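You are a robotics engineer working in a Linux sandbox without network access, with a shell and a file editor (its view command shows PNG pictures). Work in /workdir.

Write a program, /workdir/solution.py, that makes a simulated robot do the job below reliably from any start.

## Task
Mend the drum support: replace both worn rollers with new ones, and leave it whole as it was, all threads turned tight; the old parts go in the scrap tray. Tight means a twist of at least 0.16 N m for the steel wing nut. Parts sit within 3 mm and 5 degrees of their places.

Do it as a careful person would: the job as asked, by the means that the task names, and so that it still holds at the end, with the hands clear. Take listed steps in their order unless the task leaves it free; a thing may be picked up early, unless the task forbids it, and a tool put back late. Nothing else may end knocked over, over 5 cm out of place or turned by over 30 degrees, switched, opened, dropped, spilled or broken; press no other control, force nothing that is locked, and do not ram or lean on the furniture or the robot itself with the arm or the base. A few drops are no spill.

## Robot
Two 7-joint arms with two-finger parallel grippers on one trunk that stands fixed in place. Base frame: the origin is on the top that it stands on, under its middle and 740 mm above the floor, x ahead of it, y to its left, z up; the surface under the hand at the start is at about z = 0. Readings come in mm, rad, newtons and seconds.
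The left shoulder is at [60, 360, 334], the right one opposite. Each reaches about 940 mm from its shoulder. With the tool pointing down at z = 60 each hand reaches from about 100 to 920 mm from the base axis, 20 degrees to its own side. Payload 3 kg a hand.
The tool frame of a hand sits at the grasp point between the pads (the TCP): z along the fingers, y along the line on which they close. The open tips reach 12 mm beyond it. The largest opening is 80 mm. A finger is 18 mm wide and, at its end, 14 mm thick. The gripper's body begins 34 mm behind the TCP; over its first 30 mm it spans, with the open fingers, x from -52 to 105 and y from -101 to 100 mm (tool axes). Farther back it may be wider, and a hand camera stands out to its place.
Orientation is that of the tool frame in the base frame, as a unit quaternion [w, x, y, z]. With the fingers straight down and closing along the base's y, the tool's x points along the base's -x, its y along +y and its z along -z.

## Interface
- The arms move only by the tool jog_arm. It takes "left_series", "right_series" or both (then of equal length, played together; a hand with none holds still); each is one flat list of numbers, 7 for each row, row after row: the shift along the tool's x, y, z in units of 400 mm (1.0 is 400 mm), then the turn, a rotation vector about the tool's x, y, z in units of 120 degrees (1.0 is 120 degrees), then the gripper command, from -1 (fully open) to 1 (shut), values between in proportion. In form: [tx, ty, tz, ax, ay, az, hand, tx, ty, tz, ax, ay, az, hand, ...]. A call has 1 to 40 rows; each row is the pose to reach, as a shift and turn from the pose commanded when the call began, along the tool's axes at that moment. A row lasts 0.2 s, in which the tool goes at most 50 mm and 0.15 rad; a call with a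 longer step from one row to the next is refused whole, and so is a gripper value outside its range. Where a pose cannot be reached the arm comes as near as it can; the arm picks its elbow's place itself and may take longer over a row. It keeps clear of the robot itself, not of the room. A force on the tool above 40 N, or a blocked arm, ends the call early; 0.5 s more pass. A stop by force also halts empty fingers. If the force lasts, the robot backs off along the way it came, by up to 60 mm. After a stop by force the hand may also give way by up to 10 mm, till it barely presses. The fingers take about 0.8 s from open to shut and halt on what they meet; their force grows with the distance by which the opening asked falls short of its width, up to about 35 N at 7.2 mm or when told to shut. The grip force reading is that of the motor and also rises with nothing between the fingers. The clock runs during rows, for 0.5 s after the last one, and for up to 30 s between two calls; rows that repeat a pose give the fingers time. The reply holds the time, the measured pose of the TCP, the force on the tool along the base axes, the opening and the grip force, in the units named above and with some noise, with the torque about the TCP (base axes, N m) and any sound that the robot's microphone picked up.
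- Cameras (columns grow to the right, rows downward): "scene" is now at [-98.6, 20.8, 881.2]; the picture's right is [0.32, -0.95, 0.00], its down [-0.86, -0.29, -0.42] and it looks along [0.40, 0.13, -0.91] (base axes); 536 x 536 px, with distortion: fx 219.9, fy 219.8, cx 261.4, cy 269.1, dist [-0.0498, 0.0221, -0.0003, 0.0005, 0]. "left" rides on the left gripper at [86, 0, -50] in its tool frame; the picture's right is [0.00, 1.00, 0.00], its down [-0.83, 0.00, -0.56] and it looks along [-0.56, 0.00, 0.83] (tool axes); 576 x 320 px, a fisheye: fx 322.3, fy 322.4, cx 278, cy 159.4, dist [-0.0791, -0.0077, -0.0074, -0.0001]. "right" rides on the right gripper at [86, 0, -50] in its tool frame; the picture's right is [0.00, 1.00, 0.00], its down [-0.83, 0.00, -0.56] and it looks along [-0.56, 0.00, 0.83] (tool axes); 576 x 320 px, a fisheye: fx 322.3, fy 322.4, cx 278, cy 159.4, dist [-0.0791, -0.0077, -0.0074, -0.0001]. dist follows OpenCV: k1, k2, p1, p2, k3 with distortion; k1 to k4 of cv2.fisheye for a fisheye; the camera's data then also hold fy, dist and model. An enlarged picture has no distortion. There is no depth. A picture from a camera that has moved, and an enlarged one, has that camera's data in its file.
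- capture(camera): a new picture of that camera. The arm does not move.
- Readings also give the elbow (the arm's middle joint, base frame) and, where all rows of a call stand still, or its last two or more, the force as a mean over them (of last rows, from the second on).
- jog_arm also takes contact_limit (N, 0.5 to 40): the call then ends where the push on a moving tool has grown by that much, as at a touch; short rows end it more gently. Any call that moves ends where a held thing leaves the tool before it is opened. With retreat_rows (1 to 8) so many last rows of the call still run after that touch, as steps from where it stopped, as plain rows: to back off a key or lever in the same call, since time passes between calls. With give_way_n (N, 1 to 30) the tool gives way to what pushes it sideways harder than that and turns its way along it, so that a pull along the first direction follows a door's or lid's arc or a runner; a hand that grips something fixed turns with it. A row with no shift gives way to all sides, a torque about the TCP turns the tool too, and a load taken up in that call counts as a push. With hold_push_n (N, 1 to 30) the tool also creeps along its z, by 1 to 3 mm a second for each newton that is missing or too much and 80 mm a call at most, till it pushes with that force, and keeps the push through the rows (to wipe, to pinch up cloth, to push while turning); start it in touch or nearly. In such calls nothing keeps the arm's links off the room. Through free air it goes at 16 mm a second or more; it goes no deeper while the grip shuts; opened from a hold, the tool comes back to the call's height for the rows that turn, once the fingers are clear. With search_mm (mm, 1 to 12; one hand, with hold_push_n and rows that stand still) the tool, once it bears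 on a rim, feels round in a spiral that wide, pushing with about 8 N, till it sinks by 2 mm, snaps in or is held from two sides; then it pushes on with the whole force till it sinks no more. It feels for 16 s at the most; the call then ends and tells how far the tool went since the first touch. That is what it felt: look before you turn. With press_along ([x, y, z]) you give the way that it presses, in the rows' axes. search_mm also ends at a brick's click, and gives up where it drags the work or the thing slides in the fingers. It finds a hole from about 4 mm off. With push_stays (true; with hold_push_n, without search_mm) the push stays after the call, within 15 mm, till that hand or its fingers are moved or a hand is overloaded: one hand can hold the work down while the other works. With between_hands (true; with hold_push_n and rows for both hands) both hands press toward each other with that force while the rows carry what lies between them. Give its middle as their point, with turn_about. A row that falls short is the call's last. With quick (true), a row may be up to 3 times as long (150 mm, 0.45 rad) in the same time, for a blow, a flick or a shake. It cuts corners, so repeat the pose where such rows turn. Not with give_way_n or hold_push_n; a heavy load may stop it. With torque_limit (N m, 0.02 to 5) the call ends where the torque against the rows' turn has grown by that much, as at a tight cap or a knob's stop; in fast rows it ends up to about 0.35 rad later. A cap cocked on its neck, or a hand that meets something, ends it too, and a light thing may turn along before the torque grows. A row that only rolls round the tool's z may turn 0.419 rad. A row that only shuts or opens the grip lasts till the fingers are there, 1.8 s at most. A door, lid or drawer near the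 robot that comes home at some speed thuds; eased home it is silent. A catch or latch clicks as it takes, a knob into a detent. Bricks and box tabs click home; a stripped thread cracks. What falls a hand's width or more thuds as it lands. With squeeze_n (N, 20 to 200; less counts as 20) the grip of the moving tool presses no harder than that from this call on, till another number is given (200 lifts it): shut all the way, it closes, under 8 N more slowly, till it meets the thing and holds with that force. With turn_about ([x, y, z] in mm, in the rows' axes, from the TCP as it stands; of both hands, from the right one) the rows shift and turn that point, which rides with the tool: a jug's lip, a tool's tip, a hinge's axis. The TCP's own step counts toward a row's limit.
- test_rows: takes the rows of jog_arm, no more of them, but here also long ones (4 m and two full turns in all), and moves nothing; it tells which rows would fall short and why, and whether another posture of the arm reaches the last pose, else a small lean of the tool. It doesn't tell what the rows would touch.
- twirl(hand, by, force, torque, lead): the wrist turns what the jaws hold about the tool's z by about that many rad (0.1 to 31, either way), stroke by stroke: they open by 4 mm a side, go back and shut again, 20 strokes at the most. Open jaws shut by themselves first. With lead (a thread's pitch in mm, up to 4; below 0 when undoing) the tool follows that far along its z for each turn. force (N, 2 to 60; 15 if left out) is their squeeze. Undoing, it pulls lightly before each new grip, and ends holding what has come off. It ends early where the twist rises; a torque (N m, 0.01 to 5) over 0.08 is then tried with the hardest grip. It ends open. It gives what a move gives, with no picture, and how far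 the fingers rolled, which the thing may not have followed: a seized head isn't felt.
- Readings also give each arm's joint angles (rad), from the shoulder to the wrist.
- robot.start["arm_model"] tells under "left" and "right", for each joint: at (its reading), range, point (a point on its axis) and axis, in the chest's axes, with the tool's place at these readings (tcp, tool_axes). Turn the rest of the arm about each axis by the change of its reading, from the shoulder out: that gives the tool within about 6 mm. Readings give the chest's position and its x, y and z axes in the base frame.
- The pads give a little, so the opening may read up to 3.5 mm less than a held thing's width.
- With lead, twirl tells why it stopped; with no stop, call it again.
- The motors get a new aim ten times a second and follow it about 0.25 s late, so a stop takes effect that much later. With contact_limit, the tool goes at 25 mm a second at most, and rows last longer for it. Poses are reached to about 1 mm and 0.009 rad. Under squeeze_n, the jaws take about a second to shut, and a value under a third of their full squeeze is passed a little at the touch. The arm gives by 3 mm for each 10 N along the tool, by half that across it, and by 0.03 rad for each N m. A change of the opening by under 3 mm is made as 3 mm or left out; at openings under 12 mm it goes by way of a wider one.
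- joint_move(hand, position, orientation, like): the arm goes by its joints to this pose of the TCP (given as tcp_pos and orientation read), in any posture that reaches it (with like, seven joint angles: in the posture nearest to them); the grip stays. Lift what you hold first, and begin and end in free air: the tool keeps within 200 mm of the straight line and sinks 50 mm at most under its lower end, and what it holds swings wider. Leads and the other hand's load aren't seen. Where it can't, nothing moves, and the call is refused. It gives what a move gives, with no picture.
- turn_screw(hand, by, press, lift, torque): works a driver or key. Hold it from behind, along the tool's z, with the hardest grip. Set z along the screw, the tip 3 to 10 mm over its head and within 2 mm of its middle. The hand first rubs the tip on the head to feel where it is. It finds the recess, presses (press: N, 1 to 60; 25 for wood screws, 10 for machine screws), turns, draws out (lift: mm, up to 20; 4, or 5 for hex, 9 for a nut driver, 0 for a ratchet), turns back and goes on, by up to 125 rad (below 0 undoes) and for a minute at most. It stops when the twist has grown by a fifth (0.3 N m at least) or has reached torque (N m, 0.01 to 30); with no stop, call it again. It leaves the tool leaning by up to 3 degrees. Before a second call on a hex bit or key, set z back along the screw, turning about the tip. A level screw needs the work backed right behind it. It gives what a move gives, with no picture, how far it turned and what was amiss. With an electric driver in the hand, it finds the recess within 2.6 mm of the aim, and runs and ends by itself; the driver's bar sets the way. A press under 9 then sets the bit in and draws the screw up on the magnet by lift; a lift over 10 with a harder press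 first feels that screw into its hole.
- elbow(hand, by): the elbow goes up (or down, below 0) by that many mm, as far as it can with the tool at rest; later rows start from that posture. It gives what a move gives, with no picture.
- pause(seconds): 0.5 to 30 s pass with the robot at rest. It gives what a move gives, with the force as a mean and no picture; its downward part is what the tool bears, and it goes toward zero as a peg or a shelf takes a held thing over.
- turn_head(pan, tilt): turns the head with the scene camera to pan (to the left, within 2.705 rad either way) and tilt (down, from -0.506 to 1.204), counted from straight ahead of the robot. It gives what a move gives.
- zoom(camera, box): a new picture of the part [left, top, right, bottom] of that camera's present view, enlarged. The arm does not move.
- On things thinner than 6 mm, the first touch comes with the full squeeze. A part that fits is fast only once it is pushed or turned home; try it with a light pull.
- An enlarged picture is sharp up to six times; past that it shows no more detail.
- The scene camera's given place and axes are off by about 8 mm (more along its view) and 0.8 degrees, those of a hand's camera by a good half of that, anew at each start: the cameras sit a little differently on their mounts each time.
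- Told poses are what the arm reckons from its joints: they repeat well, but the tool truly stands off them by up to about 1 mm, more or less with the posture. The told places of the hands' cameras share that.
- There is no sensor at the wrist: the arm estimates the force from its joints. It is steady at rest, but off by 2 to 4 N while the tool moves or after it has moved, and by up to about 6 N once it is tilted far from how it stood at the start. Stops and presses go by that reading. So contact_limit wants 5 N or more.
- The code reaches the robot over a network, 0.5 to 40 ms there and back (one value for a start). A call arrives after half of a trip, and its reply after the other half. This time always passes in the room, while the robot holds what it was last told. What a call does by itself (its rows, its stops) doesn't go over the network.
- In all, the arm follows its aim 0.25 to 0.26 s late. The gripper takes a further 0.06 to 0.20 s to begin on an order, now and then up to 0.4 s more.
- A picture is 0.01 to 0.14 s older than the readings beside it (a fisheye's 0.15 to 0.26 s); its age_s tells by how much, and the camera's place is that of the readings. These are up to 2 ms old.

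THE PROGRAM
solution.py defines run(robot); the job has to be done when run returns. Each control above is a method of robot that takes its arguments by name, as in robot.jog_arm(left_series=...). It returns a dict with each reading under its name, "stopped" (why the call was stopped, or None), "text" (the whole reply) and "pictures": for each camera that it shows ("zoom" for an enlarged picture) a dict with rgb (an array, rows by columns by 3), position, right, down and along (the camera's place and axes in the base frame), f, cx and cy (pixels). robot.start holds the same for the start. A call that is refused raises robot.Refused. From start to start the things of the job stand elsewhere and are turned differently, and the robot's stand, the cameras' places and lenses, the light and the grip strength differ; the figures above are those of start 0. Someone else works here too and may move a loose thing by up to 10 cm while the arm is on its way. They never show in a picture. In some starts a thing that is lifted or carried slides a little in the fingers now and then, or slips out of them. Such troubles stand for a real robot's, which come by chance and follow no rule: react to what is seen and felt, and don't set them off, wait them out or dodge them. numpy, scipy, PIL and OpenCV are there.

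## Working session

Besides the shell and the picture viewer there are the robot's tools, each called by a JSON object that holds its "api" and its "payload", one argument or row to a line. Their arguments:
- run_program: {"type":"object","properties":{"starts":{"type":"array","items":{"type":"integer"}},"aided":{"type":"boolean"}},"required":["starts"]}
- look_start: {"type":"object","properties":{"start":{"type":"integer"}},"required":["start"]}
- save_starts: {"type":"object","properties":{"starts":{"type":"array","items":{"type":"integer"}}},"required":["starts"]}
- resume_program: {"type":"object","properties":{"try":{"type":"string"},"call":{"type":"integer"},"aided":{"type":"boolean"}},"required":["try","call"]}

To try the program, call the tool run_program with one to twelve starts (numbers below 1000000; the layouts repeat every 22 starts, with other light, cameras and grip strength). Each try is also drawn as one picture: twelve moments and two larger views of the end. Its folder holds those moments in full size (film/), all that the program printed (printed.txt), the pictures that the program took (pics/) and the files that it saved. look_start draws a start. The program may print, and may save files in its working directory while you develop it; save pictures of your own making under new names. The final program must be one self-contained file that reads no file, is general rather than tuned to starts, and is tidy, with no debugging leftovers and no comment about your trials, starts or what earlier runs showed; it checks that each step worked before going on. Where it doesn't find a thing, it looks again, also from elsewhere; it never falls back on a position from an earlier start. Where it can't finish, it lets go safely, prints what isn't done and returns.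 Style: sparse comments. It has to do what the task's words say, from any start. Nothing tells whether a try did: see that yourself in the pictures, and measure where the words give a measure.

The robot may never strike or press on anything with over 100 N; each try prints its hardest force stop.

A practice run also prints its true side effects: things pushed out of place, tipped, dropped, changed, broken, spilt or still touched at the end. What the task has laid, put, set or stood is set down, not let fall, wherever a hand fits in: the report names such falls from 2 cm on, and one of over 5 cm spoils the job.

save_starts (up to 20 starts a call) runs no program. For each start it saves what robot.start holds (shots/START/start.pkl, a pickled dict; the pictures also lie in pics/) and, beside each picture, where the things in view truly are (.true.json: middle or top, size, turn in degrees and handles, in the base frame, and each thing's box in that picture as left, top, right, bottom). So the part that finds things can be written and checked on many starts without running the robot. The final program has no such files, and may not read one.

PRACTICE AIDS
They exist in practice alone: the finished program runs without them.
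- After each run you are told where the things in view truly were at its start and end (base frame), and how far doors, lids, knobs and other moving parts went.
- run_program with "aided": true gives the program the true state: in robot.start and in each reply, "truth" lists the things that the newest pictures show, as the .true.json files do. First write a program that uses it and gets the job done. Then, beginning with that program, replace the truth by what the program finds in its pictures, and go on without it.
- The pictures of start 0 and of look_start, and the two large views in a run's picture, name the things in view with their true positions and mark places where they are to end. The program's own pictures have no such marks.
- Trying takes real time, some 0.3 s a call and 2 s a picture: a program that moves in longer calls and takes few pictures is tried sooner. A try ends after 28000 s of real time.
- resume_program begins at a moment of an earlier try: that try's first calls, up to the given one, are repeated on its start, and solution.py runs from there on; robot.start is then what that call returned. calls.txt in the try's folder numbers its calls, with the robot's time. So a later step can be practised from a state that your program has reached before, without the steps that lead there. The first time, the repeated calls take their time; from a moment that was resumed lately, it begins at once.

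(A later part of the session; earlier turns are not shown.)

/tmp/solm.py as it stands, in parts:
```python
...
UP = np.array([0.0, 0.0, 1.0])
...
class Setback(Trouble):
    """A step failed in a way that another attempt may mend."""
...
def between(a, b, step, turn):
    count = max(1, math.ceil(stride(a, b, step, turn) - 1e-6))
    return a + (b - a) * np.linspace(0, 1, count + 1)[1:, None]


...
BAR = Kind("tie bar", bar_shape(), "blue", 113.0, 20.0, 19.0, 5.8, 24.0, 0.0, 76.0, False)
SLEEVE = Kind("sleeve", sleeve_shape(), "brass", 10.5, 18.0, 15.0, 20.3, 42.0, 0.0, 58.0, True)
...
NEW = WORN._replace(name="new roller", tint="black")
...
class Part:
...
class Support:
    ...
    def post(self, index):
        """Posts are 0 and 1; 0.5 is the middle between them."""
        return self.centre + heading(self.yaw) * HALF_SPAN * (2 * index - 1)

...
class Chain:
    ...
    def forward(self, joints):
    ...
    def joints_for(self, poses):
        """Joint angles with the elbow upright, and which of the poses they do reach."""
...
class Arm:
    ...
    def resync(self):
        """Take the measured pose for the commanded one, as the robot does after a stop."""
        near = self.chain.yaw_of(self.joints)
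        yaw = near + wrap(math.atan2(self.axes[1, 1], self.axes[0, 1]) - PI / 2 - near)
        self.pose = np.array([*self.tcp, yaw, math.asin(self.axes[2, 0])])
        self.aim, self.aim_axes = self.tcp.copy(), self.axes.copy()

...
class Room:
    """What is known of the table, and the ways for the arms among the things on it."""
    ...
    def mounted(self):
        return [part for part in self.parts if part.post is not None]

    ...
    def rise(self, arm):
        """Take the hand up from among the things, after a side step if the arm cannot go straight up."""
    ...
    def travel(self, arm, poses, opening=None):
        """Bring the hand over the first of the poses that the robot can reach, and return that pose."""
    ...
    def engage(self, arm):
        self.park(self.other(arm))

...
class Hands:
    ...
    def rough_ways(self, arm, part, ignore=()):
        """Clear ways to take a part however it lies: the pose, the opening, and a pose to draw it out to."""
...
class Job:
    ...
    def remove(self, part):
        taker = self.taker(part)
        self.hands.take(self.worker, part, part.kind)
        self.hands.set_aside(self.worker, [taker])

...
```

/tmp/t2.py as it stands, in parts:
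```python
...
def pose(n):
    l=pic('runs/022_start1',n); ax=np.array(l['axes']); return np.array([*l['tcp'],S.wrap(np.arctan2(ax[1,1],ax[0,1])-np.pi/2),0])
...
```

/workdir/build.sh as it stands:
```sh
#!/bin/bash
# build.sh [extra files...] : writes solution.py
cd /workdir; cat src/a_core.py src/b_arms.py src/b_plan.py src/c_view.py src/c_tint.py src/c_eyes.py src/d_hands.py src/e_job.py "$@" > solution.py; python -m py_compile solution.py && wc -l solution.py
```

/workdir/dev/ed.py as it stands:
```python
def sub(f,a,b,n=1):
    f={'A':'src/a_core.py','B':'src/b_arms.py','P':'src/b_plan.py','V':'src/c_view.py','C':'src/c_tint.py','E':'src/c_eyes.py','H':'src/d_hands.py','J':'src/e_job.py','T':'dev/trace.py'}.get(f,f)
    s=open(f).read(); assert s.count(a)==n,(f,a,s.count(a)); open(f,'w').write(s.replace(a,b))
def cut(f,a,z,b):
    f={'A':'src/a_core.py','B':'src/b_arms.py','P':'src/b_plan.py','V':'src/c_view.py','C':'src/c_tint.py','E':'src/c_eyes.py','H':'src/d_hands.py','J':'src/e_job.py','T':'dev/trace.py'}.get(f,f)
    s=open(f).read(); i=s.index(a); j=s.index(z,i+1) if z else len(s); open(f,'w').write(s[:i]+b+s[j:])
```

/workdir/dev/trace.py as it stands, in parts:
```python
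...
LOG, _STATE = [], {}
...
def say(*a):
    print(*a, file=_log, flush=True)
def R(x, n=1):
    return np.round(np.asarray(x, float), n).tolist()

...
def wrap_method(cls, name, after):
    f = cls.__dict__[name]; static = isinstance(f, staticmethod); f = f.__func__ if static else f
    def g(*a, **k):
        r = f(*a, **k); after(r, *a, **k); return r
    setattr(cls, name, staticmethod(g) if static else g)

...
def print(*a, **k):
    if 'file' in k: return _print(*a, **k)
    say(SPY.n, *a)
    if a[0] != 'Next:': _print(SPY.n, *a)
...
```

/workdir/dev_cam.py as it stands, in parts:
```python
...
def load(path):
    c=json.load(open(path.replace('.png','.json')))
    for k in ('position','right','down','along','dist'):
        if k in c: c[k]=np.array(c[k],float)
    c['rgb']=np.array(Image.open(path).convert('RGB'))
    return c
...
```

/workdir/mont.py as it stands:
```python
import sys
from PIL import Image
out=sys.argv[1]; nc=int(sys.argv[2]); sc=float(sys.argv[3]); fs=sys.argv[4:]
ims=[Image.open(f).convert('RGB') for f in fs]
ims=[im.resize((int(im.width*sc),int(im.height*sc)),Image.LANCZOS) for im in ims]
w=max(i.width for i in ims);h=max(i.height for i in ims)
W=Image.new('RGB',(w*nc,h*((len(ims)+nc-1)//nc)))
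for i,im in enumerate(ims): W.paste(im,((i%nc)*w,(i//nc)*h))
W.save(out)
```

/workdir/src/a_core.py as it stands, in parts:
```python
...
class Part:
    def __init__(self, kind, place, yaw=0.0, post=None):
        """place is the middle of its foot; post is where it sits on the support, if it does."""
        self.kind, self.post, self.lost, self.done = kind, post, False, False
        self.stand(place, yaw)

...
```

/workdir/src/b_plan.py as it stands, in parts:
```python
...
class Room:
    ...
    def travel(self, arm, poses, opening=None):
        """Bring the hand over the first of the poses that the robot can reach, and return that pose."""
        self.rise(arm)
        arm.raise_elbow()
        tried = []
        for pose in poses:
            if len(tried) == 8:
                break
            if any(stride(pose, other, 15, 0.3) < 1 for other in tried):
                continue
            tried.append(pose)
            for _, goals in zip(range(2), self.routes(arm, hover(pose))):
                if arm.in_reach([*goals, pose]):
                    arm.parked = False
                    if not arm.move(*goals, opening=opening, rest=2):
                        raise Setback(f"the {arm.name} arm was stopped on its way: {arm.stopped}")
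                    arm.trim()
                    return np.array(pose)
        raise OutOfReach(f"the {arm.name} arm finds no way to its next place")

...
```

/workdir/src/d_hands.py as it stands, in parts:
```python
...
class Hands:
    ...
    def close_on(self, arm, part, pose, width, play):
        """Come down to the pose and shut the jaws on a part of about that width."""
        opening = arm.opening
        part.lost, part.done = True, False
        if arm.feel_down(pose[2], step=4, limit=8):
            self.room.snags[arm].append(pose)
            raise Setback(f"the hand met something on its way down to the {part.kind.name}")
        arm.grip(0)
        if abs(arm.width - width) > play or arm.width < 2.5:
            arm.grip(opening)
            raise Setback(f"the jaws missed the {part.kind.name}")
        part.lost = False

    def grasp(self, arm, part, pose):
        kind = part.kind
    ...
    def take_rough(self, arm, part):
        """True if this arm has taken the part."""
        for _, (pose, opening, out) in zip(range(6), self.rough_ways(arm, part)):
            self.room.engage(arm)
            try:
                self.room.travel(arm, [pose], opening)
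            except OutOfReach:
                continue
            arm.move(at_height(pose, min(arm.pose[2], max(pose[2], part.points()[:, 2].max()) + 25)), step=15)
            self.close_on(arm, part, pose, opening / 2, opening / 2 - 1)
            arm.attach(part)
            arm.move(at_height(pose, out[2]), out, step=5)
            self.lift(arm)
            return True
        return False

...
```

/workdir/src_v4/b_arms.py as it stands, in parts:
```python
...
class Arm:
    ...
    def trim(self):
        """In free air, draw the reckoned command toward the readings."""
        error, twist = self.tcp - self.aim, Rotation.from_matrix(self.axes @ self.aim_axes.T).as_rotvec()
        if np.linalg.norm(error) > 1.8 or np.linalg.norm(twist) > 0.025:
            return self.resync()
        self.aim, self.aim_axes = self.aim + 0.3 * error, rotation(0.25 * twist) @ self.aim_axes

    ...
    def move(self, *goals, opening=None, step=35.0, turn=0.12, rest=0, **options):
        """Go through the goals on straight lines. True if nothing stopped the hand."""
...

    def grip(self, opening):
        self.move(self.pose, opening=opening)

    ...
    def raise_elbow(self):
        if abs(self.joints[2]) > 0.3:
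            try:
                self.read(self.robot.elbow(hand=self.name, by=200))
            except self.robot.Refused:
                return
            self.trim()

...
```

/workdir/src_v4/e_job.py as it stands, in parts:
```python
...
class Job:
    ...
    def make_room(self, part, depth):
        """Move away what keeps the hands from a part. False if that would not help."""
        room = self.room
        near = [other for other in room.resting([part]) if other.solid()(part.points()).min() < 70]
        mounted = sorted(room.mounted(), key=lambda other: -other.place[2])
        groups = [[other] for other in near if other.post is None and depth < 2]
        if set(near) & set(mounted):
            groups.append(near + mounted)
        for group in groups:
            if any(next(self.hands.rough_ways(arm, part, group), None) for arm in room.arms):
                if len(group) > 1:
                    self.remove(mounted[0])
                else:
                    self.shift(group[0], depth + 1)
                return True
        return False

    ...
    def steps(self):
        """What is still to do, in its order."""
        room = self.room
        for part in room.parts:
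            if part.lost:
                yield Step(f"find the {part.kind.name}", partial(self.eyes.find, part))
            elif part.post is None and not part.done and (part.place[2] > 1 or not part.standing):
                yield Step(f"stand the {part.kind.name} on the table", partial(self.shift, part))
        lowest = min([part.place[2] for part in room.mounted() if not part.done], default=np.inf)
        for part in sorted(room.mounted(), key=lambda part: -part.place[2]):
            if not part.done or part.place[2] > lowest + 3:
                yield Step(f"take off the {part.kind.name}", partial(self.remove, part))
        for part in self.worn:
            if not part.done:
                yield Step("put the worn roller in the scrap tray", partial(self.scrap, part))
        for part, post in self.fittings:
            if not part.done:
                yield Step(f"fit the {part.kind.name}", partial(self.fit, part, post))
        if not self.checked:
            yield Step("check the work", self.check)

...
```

View /workdir/runs/051_start36/film.png

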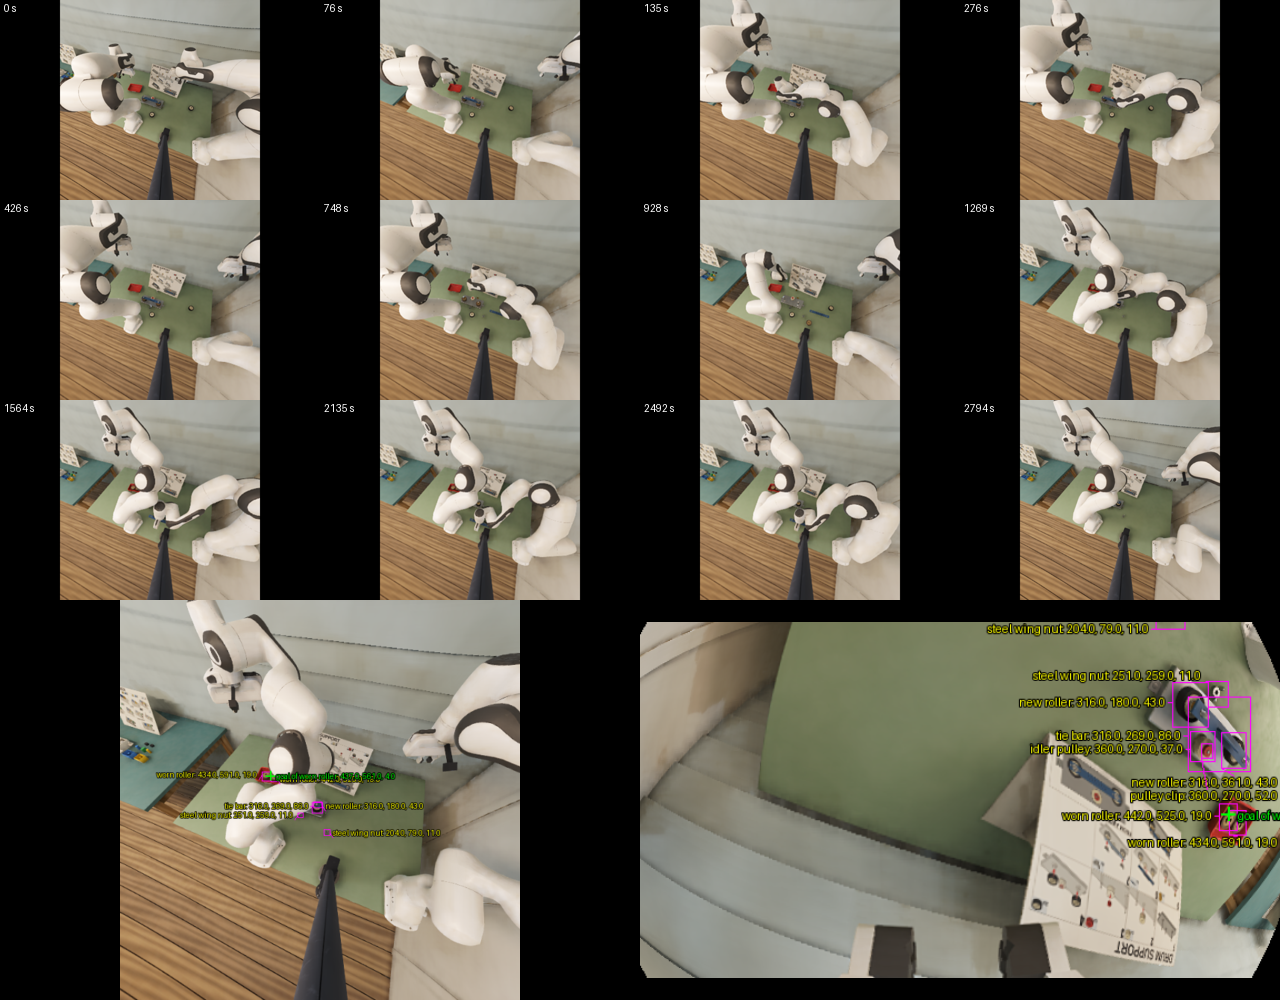

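```bash
cd /workdir; grep -v "  test\|examine" runs/051_start36/trace.txt | sed -n '/^7[0-9][0-9] Next/,$p' | cut -c1-150 | head -50; grep "  test 7[45]" runs/051_start36/trace.txt | head -3; tail -5 runs/051_start36/trace.txt | cut -c1-250;  for s in 38 26 33 34 35; do python dev/rep.py 051_start$s | grep -v "  test\|inspect\|Next\|cornered" | cut -c1-190; done
```

```text
709 Next: fit the sleeve
  spot 713 True 0.74 0.96 [136.6, 33.5, 9.0] tilt 0 err [-0.4, -0.5, 0.0] true tilt 0
  spot 715 True 0.76 0.98 [136.6, 33.4, 9.0] tilt 0 err [-0.4, -0.6, 0.0] true tilt 0
  closed 718 right [136.57, 33.43, 15.0, 4.03, 0.0] 18.9
  held 723 0.7 [0.0, -0.0, 0.1] [314.7, 180.0, 129.0] tilt 0 err [-0.3, -0.0, 0.0] true tilt 0
  lower 725 0.0
728 Next: fit the tie bar
  spot 732 True 0.68 0.91 [296.0, -79.0, 10.0] tilt 0 err [-1.0, 0.0, 0.0] true tilt 0
  spot 734 True 0.72 0.96 [296.1, -78.6, 10.0] tilt 0 err [-0.9, 0.4, 0.0] true tilt 0
  closed 737 right [296.09, -78.55, 19.0, 1.58, 0.0] 5.8
  held 741 0.6 [0.1, 0.0, 0.0] [314.5, 270.1, 125.9] tilt 0 err [-0.5, 1.1, -1.1] true tilt 0
  lower 743 -0.5
746 Next: fit the wing nut
  closed 770 right [314.54, 269.93, 95.0, 1.57, 0.0] 5.8
  lower 777 0.4
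780 Next: fit the tie bar
  spot 784 True 0.68 0.9 [120.0, 95.7, 10.0] tilt 0 err [-1.0, -0.3, 0.0] true tilt 0
  spot 786 True 0.73 0.95 [120.3, 96.4, 10.0] tilt 0 err [-0.7, 0.4, 0.0] true tilt 0
  closed 789 right [120.26, 96.36, 19.0, 1.58, 0.0] 5.8
  held 794 0.6 [-0.4, 0.0, -0.3] [314.5, 269.6, 125.7] tilt 0 err [-1.5, 0.6, -0.3] true tilt 0
  lower 796 0.2
799 Next: fit the wing nut
  closed 823 right [314.54, 269.93, 95.0, 1.57, 0.0] 5.8
  lower 830 0.6
833 Next: fit the tie bar
  spot 837 True 0.68 0.88 [120.9, 95.8, 10.0] tilt 0 err [-1.1, -0.2, 0.0] true tilt 0
  spot 839 True 0.71 0.9 [121.0, 97.0, 10.0] tilt 0 err [-1.0, 1.0, 0.0] true tilt 0
  closed 842 right [121.03, 97.0, 19.0, 1.58, 0.0] 5.8
  held 847 0.6 [0.0, 0.2, -0.9] [314.5, 269.9, 124.9] tilt 0 err [-1.5, 0.9, -0.1] true tilt 0
  lower 849 -0.8
852 Next: fit the wing nut
  closed 876 right [314.54, 269.93, 95.0, 1.57, 0.0] 5.8
  lower 883 0.4
886 Next: fit the tie bar
  spot 890 True 0.7 0.87 [120.6, 95.1, 10.0] tilt 0 err [-0.4, -0.9, 0.0] true tilt 0
  spot 892 True 0.74 0.94 [120.4, 96.7, 10.0] tilt 0 err [-0.6, 0.7, 0.0] true tilt 0
  closed 895 right [120.43, 96.72, 19.0, 1.58, 0.0] 5.8
  held 900 0.62 [-0.0, -0.1, 0.1] [314.5, 269.9, 126.1] tilt 0 err [-0.5, 1.9, -0.9] true tilt 0
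  lower 902 0.2
905 Next: fit the wing nut
  closed 929 right [314.54, 269.93, 95.0, 1.57, 0.0] 5.8
  lower 936 1.3
939 Next: fit the tie bar
  spot 943 True 0.68 0.88 [120.2, 96.1, 10.0] tilt 0 err [-0.8, -0.9, 0.0] true tilt 0
  spot 945 True 0.75 0.92 [120.2, 97.1, 10.0] tilt 0 err [-0.8, 0.1, 0.0] true tilt 0
  closed 948 right [120.21, 97.14, 19.0, 1.58, 0.0] 5.8
  held 953 0.6 [-0.1, -0.0, -0.2] [314.5, 269.9, 125.7] tilt 0 err [-0.5, 1.9, -0.3] true tilt 0
  lower 955 -0.0
958 Next: fit the wing nut
  closed 982 right [314.54, 269.93, 95.0, 1.57, 0.0] 5.8
  test 748 right hand would fall short: row 2, 3 (row 2: the arm would meet the other arm; short by 34.0 mm and 0.768 rad; no clear posture reaches the last pose from here
  test 749 right hand would fall short: row 2, 3 (row 2: the arm would meet the other arm; short by 66.0 mm and 0.733 rad; no clear posture reaches the last pose from here
  test 751 right hand would fall short: row 2, 3 (row 2: the arm would meet the other arm; short by 34.0 mm and 0.768 rad; no clear posture reaches the last pose from here
  lower 1910 -0.2
1913 Stopped: too much has gone wrong.
1913 Not done: fit the wing nut; fit the wing nut; check the work
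  stop 1916 stopped in row 19 (right hand): the arm was blocked (forearm on something outside); the commanded pose is now the measured one
1916 While withdrawing: the right arm was stopped on its way: stopped in row 19 (right hand): the arm was blocked (forearm on something outside); the commanded pose is now the measured one
== runs/051_start38 {'cal': 0.7, 'tray': 0.59, 'spot': 0.52, 'held': 0.47, 'whole': 0.53} 
    CORNER 113 wing nut leaflet [471.0, 38.0, 50.0]
    CORNER 216 wing nut tray [465.0, 400.0, 36.0]
    CORNER 268 sleeve leaflet [549.0, 113.0, 50.0]
    CORNER 315 worn roller tray [517.0, 574.0, 36.0]
    CORNER 353 worn roller support [268.0, 203.0, 22.0]
    lower 482 51.9
    lower 711 5.0
== runs/051_start26 {'cal': 0.71, 'tray': 0.64, 'spot': 0.59, 'held': 0.51, 'whole': 0.57} 
    CORNER 186 wing nut leaflet [529.0, 105.0, 50.0]
    stop 216 stopped in row 5 (left hand): the held thing left the tool; the commanded pose is now the measured one
    216 Setback: the tie bar slipped out of the left hand
    CORNER 277 sleeve leaflet [338.0, -64.0, 50.0]
    CORNER 371 sleeve leaflet [368.0, -27.0, 50.0]
    stop 406 stopped in row 6 (left hand): the held thing left the tool; the commanded pose is now the measured one
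    406 Setback: the worn roller is slipping out of the left hand
    lower 407 78.0
    CORNER 440 worn roller support [318.0, 251.0, 22.0]
    stop 476 stopped in row 6 (left hand): the held thing left the tool; the commanded pose is now the measured one
    476 Setback: the worn roller is slipping out of the left hand
    CORNER 539 worn roller support [408.0, 98.0, 22.0]
    lower 703 21.6
    stop 704 stopped in row 3 (left hand): the force on the tool passed its limit at 40 N (the readings are from after the stop); the commanded pose is now the mea
    lower 706 -2.2
== runs/051_start33 {'cal': 0.68, 'tray': 0.51, 'spot': 0.54, 'held': 0.48, 'whole': 0.55} MOVED [(813, 'scrap tray', [3.0, -4.0, 0.0]), (969, 'scrap tray', [-2.0, 4.0, 0.0])]
    CORNER 112 wing nut tray [513.0, 512.0, 36.0]
    CORNER 414 wing nut tray [513.0, 357.0, 36.0]
    CORNER 460 tie bar support [441.0, 154.0, 22.0]
    CORNER 493 sleeve tray [449.0, 481.0, 36.0]
    CORNER 543 worn roller support [264.0, 200.0, 22.0]
    lower 721 22.9
    DRAG 736 True left
    lower 797 3.2
    stop 807 stopped in row 7 (left hand): the held thing left the tool; the commanded pose is now the measured one
    807 Setback: the wing nut slipped out of the left hand
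    867 Setback: the jaws missed the wing nut
== runs/051_start34 {'cal': 0.7, 'tray': 0.66, 'spot': 0.56, 'held': 0.52, 'whole': 0.55} 
    CORNER 125 wing nut leaflet [478.0, -23.0, 50.0]
    lower 164 5.4
    lower 214 -2.4
    CORNER 291 wing nut leaflet [407.0, 48.0, 50.0]
    CORNER 329 tie bar support [377.0, -290.0, 22.0]
    CORNER 377 sleeve leaflet [613.0, -163.0, 50.0]
    CORNER 410 worn roller leaflet [462.0, -26.0, 50.0]
    lower 508 52.6
    stop 599 stopped in row 12 (right hand): the force on the tool passed its limit at 40 N (the readings are from after the stop); the commanded pose is now the m
    DRAG 603 True right
    lower 780 5.5
== runs/051_start35 {'cal': 0.72, 'tray': 0.58, 'spot': 0.56, 'held': 0.44, 'whole': 0.56} 
    CORNER 199 tie bar support [364.0, 78.0, 22.0]
    CORNER 231 sleeve tray [539.0, 381.0, 36.0]
    CORNER 268 sleeve leaflet [651.0, 194.0, 50.0]
    CORNER 318 worn roller support [344.0, 279.0, 22.0]
    DRAG 549 True left
```

```bash
cd /workdir; grep -l "blocked" runs/*/trace.txt runs/*/printed.txt | tr '\n' ' '; echo; grep -H "blocked" runs/0[3-5]*/printed.txt | cut -c1-220; grep -B8 -A6 "forearm" runs/049_start212/trace.txt | cut -c1-200; ls runs/051_start36 runs/051_start36/film; tail -8 runs/051_start36/calls.txt
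```

```text
runs/034_start21/trace.txt runs/035_start18/trace.txt runs/035_start19/trace.txt runs/049_start212/trace.txt runs/049_start26/trace.txt runs/051_start36/trace.txt runs/049_start26/printed.txt runs/051_start36/printed.txt 
runs/049_start26/printed.txt:521 Setback: the left arm was stopped on its way: stopped in row 7 (left hand): the arm was blocked (arm near the robot's body); the commanded pose is now the measured one
runs/051_start36/printed.txt:1916 While withdrawing: the right arm was stopped on its way: stopped in row 19 (right hand): the arm was blocked (forearm on something outside); the commanded pose is now the measured one
  inspect 761 True [231.7, 159.7, 9.0] tilt 0 err [-0.3, -0.3, 0.0] true tilt 0 post None
761 Next: fit the sleeve
  spot 765 True 0.71 0.96 [231.7, 159.6, 9.0] tilt 0 err [-0.3, -0.4, 0.0] true tilt 0
  spot 767 True 0.73 0.98 [231.7, 160.2, 9.0] tilt 0 err [-0.3, 0.2, 0.0] true tilt 0
  closed 770 right [231.71, 160.2, 15.0, 4.03, 0.0] 18.9
  held 775 0.71 [0.1, 0.1, 0.5] [314.9, 359.7, 129.4] tilt 0 err [-0.1, -0.3, 0.4] true tilt 0
  lower 777 0.2
780 Next: fit the sleeve
  stop 785 stopped in row 6 (right hand): the arm was blocked (forearm on something outside); the commanded pose is now the measured one
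785 Setback: the hand met something on its way down to the sleeve
786 Next: find the sleeve
  examine 800 3 [504.0, 213.0, 10.0] credit 1.44 [507.0, 220.0, 8.0] tilt 1
  examine 810 3 [507.0, 220.0, 8.0] credit 1.48 [507.0, 221.0, 9.0] tilt 0
  inspect 810 True [506.7, 220.7, 9.0] tilt 0 err [-1.3, -1.3, 0.0] true tilt 0 post None
810 Next: fit the sleeve
runs/051_start36:
calls.txt
film
film.png
log.json
pics
printed.txt
solution.py
trace.txt

runs/051_start36/film:
00_0s.png
01_76s.png
02_135s.png
03_276s.png
04_426s.png
05_748s.png
06_928s.png
07_1269s.png
08_1564s.png
09_2135s.png
10_2492s.png
11_2794s.png
1909 2780.0 s jog_arm
1910 2783.6 s jog_arm
1911 2784.6 s jog_arm
1912 2785.7 s jog_arm
1913 2786.5 s jog_arm
1914 2787.7 s elbow
1915 2787.7 s test_rows
1916 2793.8 s jog_arm
```

```bash
cd /workdir; grep -H "blocked" runs/03[45]*/trace.txt | cut -c1-200; python mont.py /tmp/m.png 2 1.2 runs/051_start36/film/10_2492s.png runs/051_start36/film/11_2794s.png; python - <<'EOF'
import json
L=json.load(open('runs/051_start36/log.json'))
print([(e['n'],e['arm'],e['tcp']) for e in L[-3:]])
EOF
tail -30 runs/051_start36/trace.txt | grep -v "  test" | cut -c1-160
```

```text
runs/034_start21/trace.txt:  stop 224 stopped in row 17 (right hand): the arm was blocked (hand on something outside); the commanded pose is now the measured one
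runs/035_start18/trace.txt:  stop 314 stopped in row 17 (left hand): the arm was blocked (hand on something outside); the commanded pose is now the measured one
runs/035_start18/trace.txt:  stop 316 stopped (left hand): the arm was blocked (hand on something outside); the commanded pose is now the measured one
runs/035_start19/trace.txt:  stop 318 stopped in row 17 (left hand): the arm was blocked (hand on something outside); the commanded pose is now the measured one
[(1898, 'right', [119.8, 96.1, 134.9]), (1900, 'right', [121.2, 96.3, 52.2]), (1908, 'right', [315.2, 270.0, 135.4])]
  spot 1845 True 0.67 0.9 [120.8, 95.7, 10.0] tilt 0 err [-0.2, -0.3, 0.0] true tilt 0
  spot 1847 True 0.74 0.96 [120.5, 95.8, 10.0] tilt 0 err [-0.5, -0.2, 0.0] true tilt 0
  closed 1850 right [120.53, 95.76, 19.0, 1.58, 0.0] 5.8
  held 1855 0.61 [0.2, 0.1, -0.6] [314.5, 270.0, 125.3] tilt 0 err [-1.5, 1.0, -0.7] true tilt 0
  lower 1857 -0.9
1860 Next: fit the wing nut
  closed 1884 right [314.54, 269.93, 95.0, 1.57, 0.0] 5.8
  lower 1891 0.5
1894 Next: fit the tie bar
  spot 1898 True 0.71 0.9 [120.9, 96.3, 10.0] tilt 0 err [-0.1, 0.3, 0.0] true tilt 0
  spot 1900 True 0.74 0.94 [120.7, 96.6, 10.0] tilt 0 err [-0.3, 0.6, 0.0] true tilt 0
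  closed 1903 right [120.68, 96.59, 19.0, 1.57, 0.0] 5.8
  held 1908 0.59 [0.5, 0.2, -0.2] [314.5, 270.5, 126.0] tilt 0 err [-1.5, 1.5, -0.0] true tilt 0
  lower 1910 -0.2
1913 Stopped: too much has gone wrong.
1913 Not done: fit the wing nut; fit the wing nut; check the work
  stop 1916 stopped in row 19 (right hand): the arm was blocked (forearm on something outside); the commanded pose is now the measured one
1916 While withdrawing: the right arm was stopped on its way: stopped in row 19 (right hand): the arm was blocked (forearm on something outside); the commanded 
```

View /tmp/m.png

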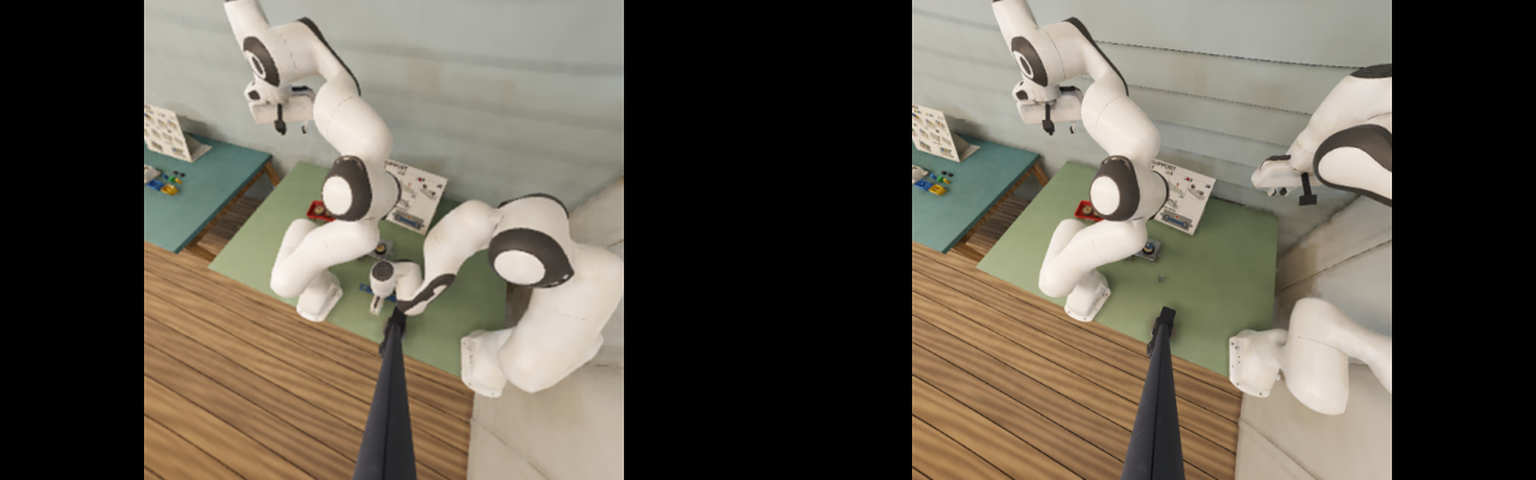

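```bash
cd /workdir; cat >> dev/trace.py <<'EOF'

def swing(arm):
    _, _, pivots, _ = (v[0] for v in arm.chain.forward(arm.joints[None]))
    q, ok = arm.chain.joints_for(arm.pose[None]); model = arm.chain.forward(q)[2][0]
    return np.linalg.norm(pivots[3] - model[3]), pivots[3]
def _swing(r, arm, reply):
    if 'SPY' not in globals() or not hasattr(arm, 'pose') or not hasattr(arm, 'opening'): return
    keep = arm.pose, arm.aim, arm.aim_axes; arm.resync(); d, e = swing(arm); pose = arm.pose; arm.pose, arm.aim, arm.aim_axes = keep
    last = _STATE.get(('swing', arm.name), 0); _STATE['swing', arm.name] = d
    if abs(d - last) > 60: say('  swing', SPY.n, arm.name, round(last), '->', round(d), 'elbow', R(e, 0), 'pose', R(pose, 1), 'j', R(arm.joints, 1))
wrap_method(Arm, 'read', _swing)
EOF
./build.sh dev/trace.py
```

```text
2356 solution.py
```

{"api": "run_program", "payload": {
  "starts": [36,34],
  "aided": true
}}

```text
start 36: the program ran to its end; ended at 1014 s after 602 calls; force stops 0; side effects: none; picture: runs/052_start36/film.png
truly, at the start (base frame, mm): new roller middle [173.0, 204.0, 15.0], turned -4.0 degrees; new roller middle [405.0, -191.0, 15.0], turned 85.0 degrees; tie bar middle [315.0, 270.0, 86.0], turned -90.0 degrees; idler pulley middle [360.0, 270.0, 37.0], turned -90.0 degrees; steel wing nut middle [315.0, 360.0, 92.0], turned -90.0 degrees; steel wing nut middle [315.0, 180.0, 92.0], turned -90.0 degrees; pulley clip middle [360.0, 270.0, 52.0], turned -90.0 degrees; worn roller middle [315.0, 360.0, 43.0], turned -90.0 degrees; worn roller middle [315.0, 180.0, 43.0], turned -90.0 degrees; drum scrap top [437.0, 561.0, 4.0], turned -81.0 degrees; scrap tray middle [437.0, 561.0, 18.0], turned -81.0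 degrees; drum support leaflet middle [609.0, 195.0, 133.0], turned -97.0 degrees
truly, at the end (base frame, mm): new roller middle [314.0, 360.0, 43.0], turned -4.0 degrees; spacer sleeve middle [315.0, 361.0, 67.0], turned -30.0 degrees; new roller middle [316.0, 180.0, 43.0], turned -80.0 degrees; tie bar middle [316.0, 270.0, 86.0], turned -90.0 degrees; idler pulley middle [360.0, 270.0, 37.0], turned -90.0 degrees; steel wing nut middle [315.0, 360.0, 92.0], turned -91.0 degrees; steel wing nut middle [315.0, 180.0, 92.0], turned 89.0 degrees; pulley clip middle [360.0, 270.0, 52.0], turned -90.0 degrees; worn roller middle [443.0, 525.0, 19.0], turned -151.0 degrees; worn roller middle [432.0, 590.0, 19.0], turned -81.0 degrees; drum scrap top [437.0, 561.0, 4.0], turned -81.0 degrees
283 Setback: the worn roller is not where it was
600 The drum support is mended.

start 34: the program ran to its end; ended at 976 s after 579 calls; force stops 0; side effects: none; picture: runs/052_start34/film.png
truly, at the start (base frame, mm): new roller middle [616.0, -498.0, 15.0], turned -113.0 degrees; spacer sleeve middle [322.0, -159.0, 67.0], turned -45.0 degrees; new roller middle [462.0, -113.0, 15.0], turned -83.0 degrees; spacer sleeve middle [449.0, -286.0, 67.0], turned -45.0 degrees; tie bar middle [385.0, -223.0, 86.0], turned -45.0 degrees; idler pulley middle [417.0, -191.0, 37.0], turned -45.0 degrees; steel wing nut middle [322.0, -159.0, 92.0], turned -45.0 degrees; steel wing nut middle [449.0, -286.0, 92.0], turned -45.0 degrees; pulley clip middle [417.0, -191.0, 52.0], turned -45.0 degrees; worn roller middle [322.0, -159.0, 43.0], turned -45.0 degrees; worn roller middle [449.0, -286.0, 43.0], turned -45.0 degrees; drum scrap top [129.0, -141.0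, 4.0], turned -76.0 degrees; drum support leaflet middle [600.0, 2.0, 133.0], turned -46.0 degrees
truly, at the end (base frame, mm): new roller middle [449.0, -287.0, 43.0], turned -113.0 degrees; spacer sleeve middle [322.0, -160.0, 67.0], turned -68.0 degrees; new roller middle [322.0, -159.0, 43.0], turned -83.0 degrees; spacer sleeve middle [449.0, -286.0, 67.0], turned 6.0 degrees; tie bar middle [386.0, -222.0, 86.0], turned -45.0 degrees; idler pulley middle [417.0, -191.0, 37.0], turned -45.0 degrees; steel wing nut middle [322.0, -159.0, 92.0], turned 134.0 degrees; steel wing nut middle [449.0, -286.0, 92.0], turned -46.0 degrees; pulley clip middle [417.0, -191.0, 52.0], turned -45.0 degrees; worn roller middle [139.0, -175.0, 19.0], turned -138.0 degrees; worn roller middle [123.0, -112.0, 19.0], turned 82.0 degrees; drum scrap top [129.0, -141.0, 4.0], turned -76.0 degrees
577 The drum support is mended.
```

```bash
cd /workdir; for s in 36 34; do echo == $s; grep "swing" runs/052_start$s/trace.txt | cut -c1-170 | head -60; done
```

```text
== 36
  swing 34 right 2 -> 66 elbow [9.0, -439.0, 647.0] pose [455.3, -272.5, 499.4, 0.2, 0.0] j [0.7, -0.5, -0.4, 2.1, -0.2, 1.5, 0.2]
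  swing 36 left 19 -> 110 elbow [-5.0, 251.0, 635.0] pose [373.4, 366.2, 185.0, 1.7, -0.0] j [-0.6, -0.6, 0.7, 2.9, 0.6, 0.7, 1.3]
  swing 38 left 110 -> 48 elbow [-6.0, 311.0, 650.0] pose [374.1, 366.7, 185.3, 1.7, -0.0] j [-0.3, -0.5, 0.3, 3.0, 0.3, 0.6, 1.5]
  swing 48 left 7 -> 71 elbow [-34.0, 340.0, 646.0] pose [314.4, 179.9, 180.7, 0.7, -0.0] j [0.2, -0.5, 0.5, 3.0, 0.4, 0.7, 1.0]
  swing 136 right 7 -> 69 elbow [216.0, -189.0, 564.0] pose [313.7, 180.2, 97.0, 2.5, 0.0] j [0.7, 0.6, 0.5, 2.0, -0.4, 0.6, -1.1]
  swing 156 right 7 -> 67 elbow [214.0, -190.0, 566.0] pose [313.6, 180.3, 100.4, 2.5, 0.0] j [0.7, 0.5, 0.5, 2.0, -0.4, 0.7, -1.1]
  swing 160 right 9 -> 70 elbow [216.0, -191.0, 566.0] pose [313.9, 180.1, 101.6, 2.5, 0.0] j [0.7, 0.5, 0.5, 2.0, -0.4, 0.7, -1.1]
  swing 164 right 6 -> 68 elbow [214.0, -191.0, 567.0] pose [313.9, 179.9, 102.1, 2.5, 0.0] j [0.7, 0.5, 0.5, 2.0, -0.4, 0.7, -1.1]
  swing 172 right 6 -> 67 elbow [213.0, -191.0, 568.0] pose [313.8, 180.0, 103.6, 2.5, 0.0] j [0.7, 0.5, 0.5, 2.0, -0.4, 0.7, -1.1]
  swing 178 right 4 -> 69 elbow [214.0, -192.0, 568.0] pose [313.7, 180.0, 104.6, 2.5, -0.0] j [0.7, 0.5, 0.5, 2.0, -0.4, 0.7, -1.1]
  swing 184 right 2 -> 70 elbow [215.0, -193.0, 568.0] pose [314.0, 180.1, 105.2, 2.5, 0.0] j [0.7, 0.5, 0.5, 2.0, -0.4, 0.7, -1.1]
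  swing 530 right 73 -> 12 elbow [164.0, -167.0, 576.0] pose [313.4, 179.9, 104.0, -0.3, 0.0] j [1.0, 0.5, 0.1, 2.0, -0.1, 0.6, 1.5]
  swing 533 right 102 -> 21 elbow [173.0, -171.0, 575.0] pose [314.8, 179.6, 103.3, 0.0, -0.0] j [1.0, 0.5, 0.2, 2.0, -0.1, 0.6, 1.2]
  swing 537 right 102 -> 21 elbow [173.0, -170.0, 575.0] pose [314.5, 179.9, 102.7, 0.0, 0.0] j [1.0, 0.5, 0.2, 2.0, -0.1, 0.6, 1.2]
  swing 541 right 102 -> 22 elbow [174.0, -170.0, 574.0] pose [314.7, 179.8, 101.4, 0.0, 0.0] j [1.0, 0.5, 0.2, 2.0, -0.1, 0.6, 1.2]
  swing 545 right 104 -> 22 elbow [174.0, -170.0, 574.0] pose [314.3, 179.6, 100.8, 0.0, 0.0] j [1.0, 0.5, 0.2, 2.0, -0.1, 0.6, 1.2]
  swing 549 right 104 -> 22 elbow [174.0, -170.0, 574.0] pose [314.6, 179.7, 99.9, 0.0, -0.0] j [1.0, 0.5, 0.2, 2.0, -0.1, 0.6, 1.2]
  swing 553 right 104 -> 22 elbow [174.0, -169.0, 573.0] pose [314.6, 179.8, 99.2, 0.0, 0.0] j [1.0, 0.5, 0.2, 2.0, -0.1, 0.6, 1.2]
  swing 557 right 105 -> 22 elbow [175.0, -169.0, 573.0] pose [314.2, 179.6, 98.7, 0.0, 0.0] j [1.0, 0.5, 0.2, 2.0, -0.1, 0.6, 1.2]
  swing 561 right 105 -> 22 elbow [175.0, -169.0, 573.0] pose [314.7, 179.7, 97.8, 0.0, 0.0] j [1.0, 0.5, 0.2, 2.0, -0.1, 0.6, 1.2]
  swing 565 right 105 -> 23 elbow [175.0, -169.0, 572.0] pose [314.6, 179.6, 96.8, 0.0, 0.0] j [1.0, 0.5, 0.2, 2.0, -0.1, 0.6, 1.2]
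  swing 569 right 106 -> 22 elbow [175.0, -168.0, 572.0] pose [314.5, 179.7, 96.1, 0.0, 0.0] j [1.0, 0.5, 0.2, 2.0, -0.1, 0.6, 1.2]
  swing 573 right 106 -> 34 elbow [186.0, -173.0, 570.0] pose [314.0, 179.8, 94.7, 0.4, 0.0] j [0.9, 0.5, 0.2, 2.0, -0.2, 0.6, 0.8]
  swing 577 right 106 -> 43 elbow [194.0, -176.0, 569.0] pose [314.0, 179.8, 94.8, 0.8, 0.0] j [0.8, 0.5, 0.3, 2.0, -0.3, 0.6, 0.5]
== 34
  swing 3 right 0 -> 80 elbow [-178.0, -376.0, 557.0] pose [300.3, -426.6, 345.6, 0.0, 0.0] j [-0.0, -1.1, -0.2, 2.8, -0.2, 1.4, -0.1]
  swing 20 left 32 -> 103 elbow [239.0, 233.0, 576.0] pose [326.9, -162.8, 138.8, -3.6, -0.0] j [0.4, 0.5, 0.8, 2.1, -0.5, 0.8, -2.1]
  swing 33 left 30 -> 118 elbow [24.0, 504.0, 625.0] pose [392.0, 208.6, 499.7, -0.4, -0.0] j [1.1, -0.7, -0.4, 2.2, -0.3, 1.6, 0.3]
  swing 53 right 27 -> 142 elbow [-53.0, -454.0, 626.0] pose [407.4, -560.0, 500.1, -0.5, -0.0] j [0.4, -0.7, -0.6, 2.1, -0.4, 1.6, 0.4]
  swing 54 left 118 -> 38 elbow [-22.0, 440.0, 640.0] pose [392.3, 208.1, 499.5, -0.4, 0.0] j [0.7, -0.6, -0.2, 2.2, -0.1, 1.5, 0.1]
  swing 61 right 142 -> 25 elbow [-18.0, -345.0, 651.0] pose [407.9, -559.7, 499.8, -0.5, -0.0] j [-0.3, -0.5, -0.1, 2.1, -0.1, 1.5, 0.1]
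  swing 247 right 40 -> 184 elbow [-59.0, -226.0, 607.0] pose [321.3, -158.0, 134.8, 2.3, 0.7] j [-0.4, -0.6, 1.4, 2.9, -0.2, 0.5, -1.2]
  swing 252 right 178 -> 52 elbow [47.0, -293.0, 653.0] pose [320.9, -157.8, 134.7, 2.3, 0.7] j [-0.0, -0.2, 0.9, 2.8, -0.8, 0.7, -0.7]
  swing 569 right 2 -> 66 elbow [-35.0, -381.0, 646.0] pose [406.4, -559.8, 499.9, -0.5, -0.0] j [-0.1, -0.5, -0.3, 2.1, -0.2, 1.5, 0.2]
```

```bash
cd /workdir; PYTHONPATH=dev python - <<'EOF'
from ed import *
sub('B','''    def grip(self, opening):
''','''    def cruise(self, goals, opening):
        """Go through the goals in free air, leg by leg, since the elbow drifts sideways on a long way."""
        stops = [self.pose, *goals]
        for leg in np.vstack([between(a, b, 350, 2.2) for a, b in zip(stops, stops[1:])]):
            if not self.move(leg, opening=opening, rest=2):
                raise Setback(f"the {self.name} arm was stopped on its way: {self.stopped}")
            self.raise_elbow()
        self.trim()

    def grip(self, opening):
''')
sub('P','''                    if not arm.move(*goals, opening=opening, rest=2):
                        raise Setback(f"the {arm.name} arm was stopped on its way: {arm.stopped}")
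                    arm.trim()
''','''                    arm.cruise(goals, opening)
''')
sub('A','''        self.kind, self.post, self.lost, self.done = kind, post, False, False
''','''        self.kind, self.post = kind, post
        self.lost = self.done = self.hemmed_in = False
''')
sub('H','''        part.lost = False

    def grasp(''','''        part.lost = part.hemmed_in = False

    def grasp(''')
sub('H','''        for _, (pose, opening, out) in zip(range(6), self.rough_ways(arm, part)):
            self.room.engage(arm)
            try:
                self.room.travel(arm, [pose], opening)
            except OutOfReach:
                continue
''','''        for _ in range(10):
            pose, opening, out = next(self.rough_ways(arm, part), [None] * 3)
            if pose is None:
                break
            self.room.engage(arm)
            try:
                self.room.travel(arm, [pose], opening)
            except OutOfReach:
                self.room.snags[arm] += [pose, pose]
                continue
''')
sub('J','''                if len(group) > 1:
                    self.remove(mounted[0])
''','''                part.hemmed_in = True
                if len(group) > 1:
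                    self.remove(mounted[0])
''')
sub('J','''            elif part.post is None and not part.done and (part.place[2] > 1 or not part.standing):
''','''            elif part.post is None and not part.done and (part.place[2] > 1 or part.hemmed_in or not part.standing):
''')
EOF
grep -n "def raise_elbow" -A9 src/b_arms.py
```

```text
198:    def raise_elbow(self):
199-        if abs(self.joints[2]) > 0.3:
200-            try:
201-                self.read(self.robot.elbow(hand=self.name, by=200))
202-            except self.robot.Refused:
203-                return
204-            self.trim()
205-
206-    def solids(self):
207-        tcp, tool, pivots, _ = (value[0] for value in self.chain.forward(self.joints[None]))
```

```bash
cd /workdir; cat > dev/e19.py <<'EOF'

def experiment(robot):
    arms = [Arm(robot, 'left'), Arm(robot, 'right')]; arm = arms[0]; arm.opening = 0.0
    room = Room(arms); room.support = Support((378, 216), math.radians(-135))
    room.parts = [Part(BAR, (314, 277, 0), math.radians(-135))] + [Part(k, room.support.post(i) + UP * k.seat, 0, i) for k in (NEW, SLEEVE) for i in (0, 1)]
    print('before', R(arm.pose, 2), R(arm.joints, 2))
    room.rise(arm)
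    print('after', R(arm.pose, 2), R(arm.joints, 2), arm.stopped)
EOF
./build.sh dev/trace.py dev/e19.py
```

```text
2377 solution.py
```

{"api": "resume_program", "payload": {
  "try": "049_start26",
  "call": 630,
  "aided": true
}}

```text
start 26: the program ran to its end; ended at 1011 s after 4 calls; force stops 0; side effects: none; picture: runs/053_start26/film.png
truly, at the start (base frame, mm): new roller middle [189.0, 201.0, 15.0], turned 37.0 degrees; spacer sleeve middle [442.0, 279.0, 67.0], turned -135.0 degrees; new roller middle [172.0, 4.0, 15.0], turned -77.0 degrees; spacer sleeve middle [315.0, 152.0, 67.0], turned -135.0 degrees; tie bar middle [378.0, 216.0, 86.0], turned -135.0 degrees; idler pulley middle [410.0, 184.0, 37.0], turned -135.0 degrees; steel wing nut middle [442.0, 279.0, 92.0], turned -135.0 degrees; steel wing nut middle [315.0, 152.0, 92.0], turned -135.0 degrees; pulley clip middle [410.0, 184.0, 52.0], turned -135.0 degrees; worn roller middle [442.0, 279.0, 43.0], turned -135.0 degrees; worn roller middle [315.0, 152.0, 43.0], turned -135.0 degrees; drum scrap top [498.0, 437.0, 4.0], turned -102.0 degrees; drum support leaflet middle [530.0, -35.0, 133.0], turned -139.0 degrees; scrap tray middle [498.0, 437.0, 18.0], turned -102.0 degrees
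truly, at the end (base frame, mm): new roller middle [315.0, 153.0, 43.0], turned -21.0 degrees; spacer sleeve middle [442.0, 279.0, 67.0], turned 81.0 degrees; new roller middle [442.0, 279.0, 43.0], turned -77.0 degrees; spacer sleeve middle [315.0, 152.0, 67.0], turned -122.0 degrees; tie bar middle [314.0, 277.0, 10.0], turned -135.0 degrees; idler pulley middle [410.0, 184.0, 37.0], turned -135.0 degrees; steel wing nut middle [615.0, 304.0, 11.0], turned 165.0 degrees; steel wing nut middle [525.0, 111.0, 11.0], turned -96.0 degrees; pulley clip middle [410.0, 184.0, 52.0], turned -135.0 degrees; worn roller middle [493.0, 401.0, 19.0], turned -126.0 degrees; worn roller middle [506.0, 464.0, 19.0], turned 102.0 degrees; scrap tray middle [498.0, 437.0, 18.0], turned -102.0 degrees; drum support leaflet middle [530.0, -36.0, 133.0], turned -139.0 degrees
0 before [314.2, 275.4, 53.3, -3.82, -0.0] [-0.23, 0.08, 0.3, 3.04, -0.82, 0.04, -2.93]
4 after [374.2, 275.4, 135.0, -3.82, -0.0] [0.1, -0.24, 0.19, 2.96, 0.12, 0.41, -3.64] None
```

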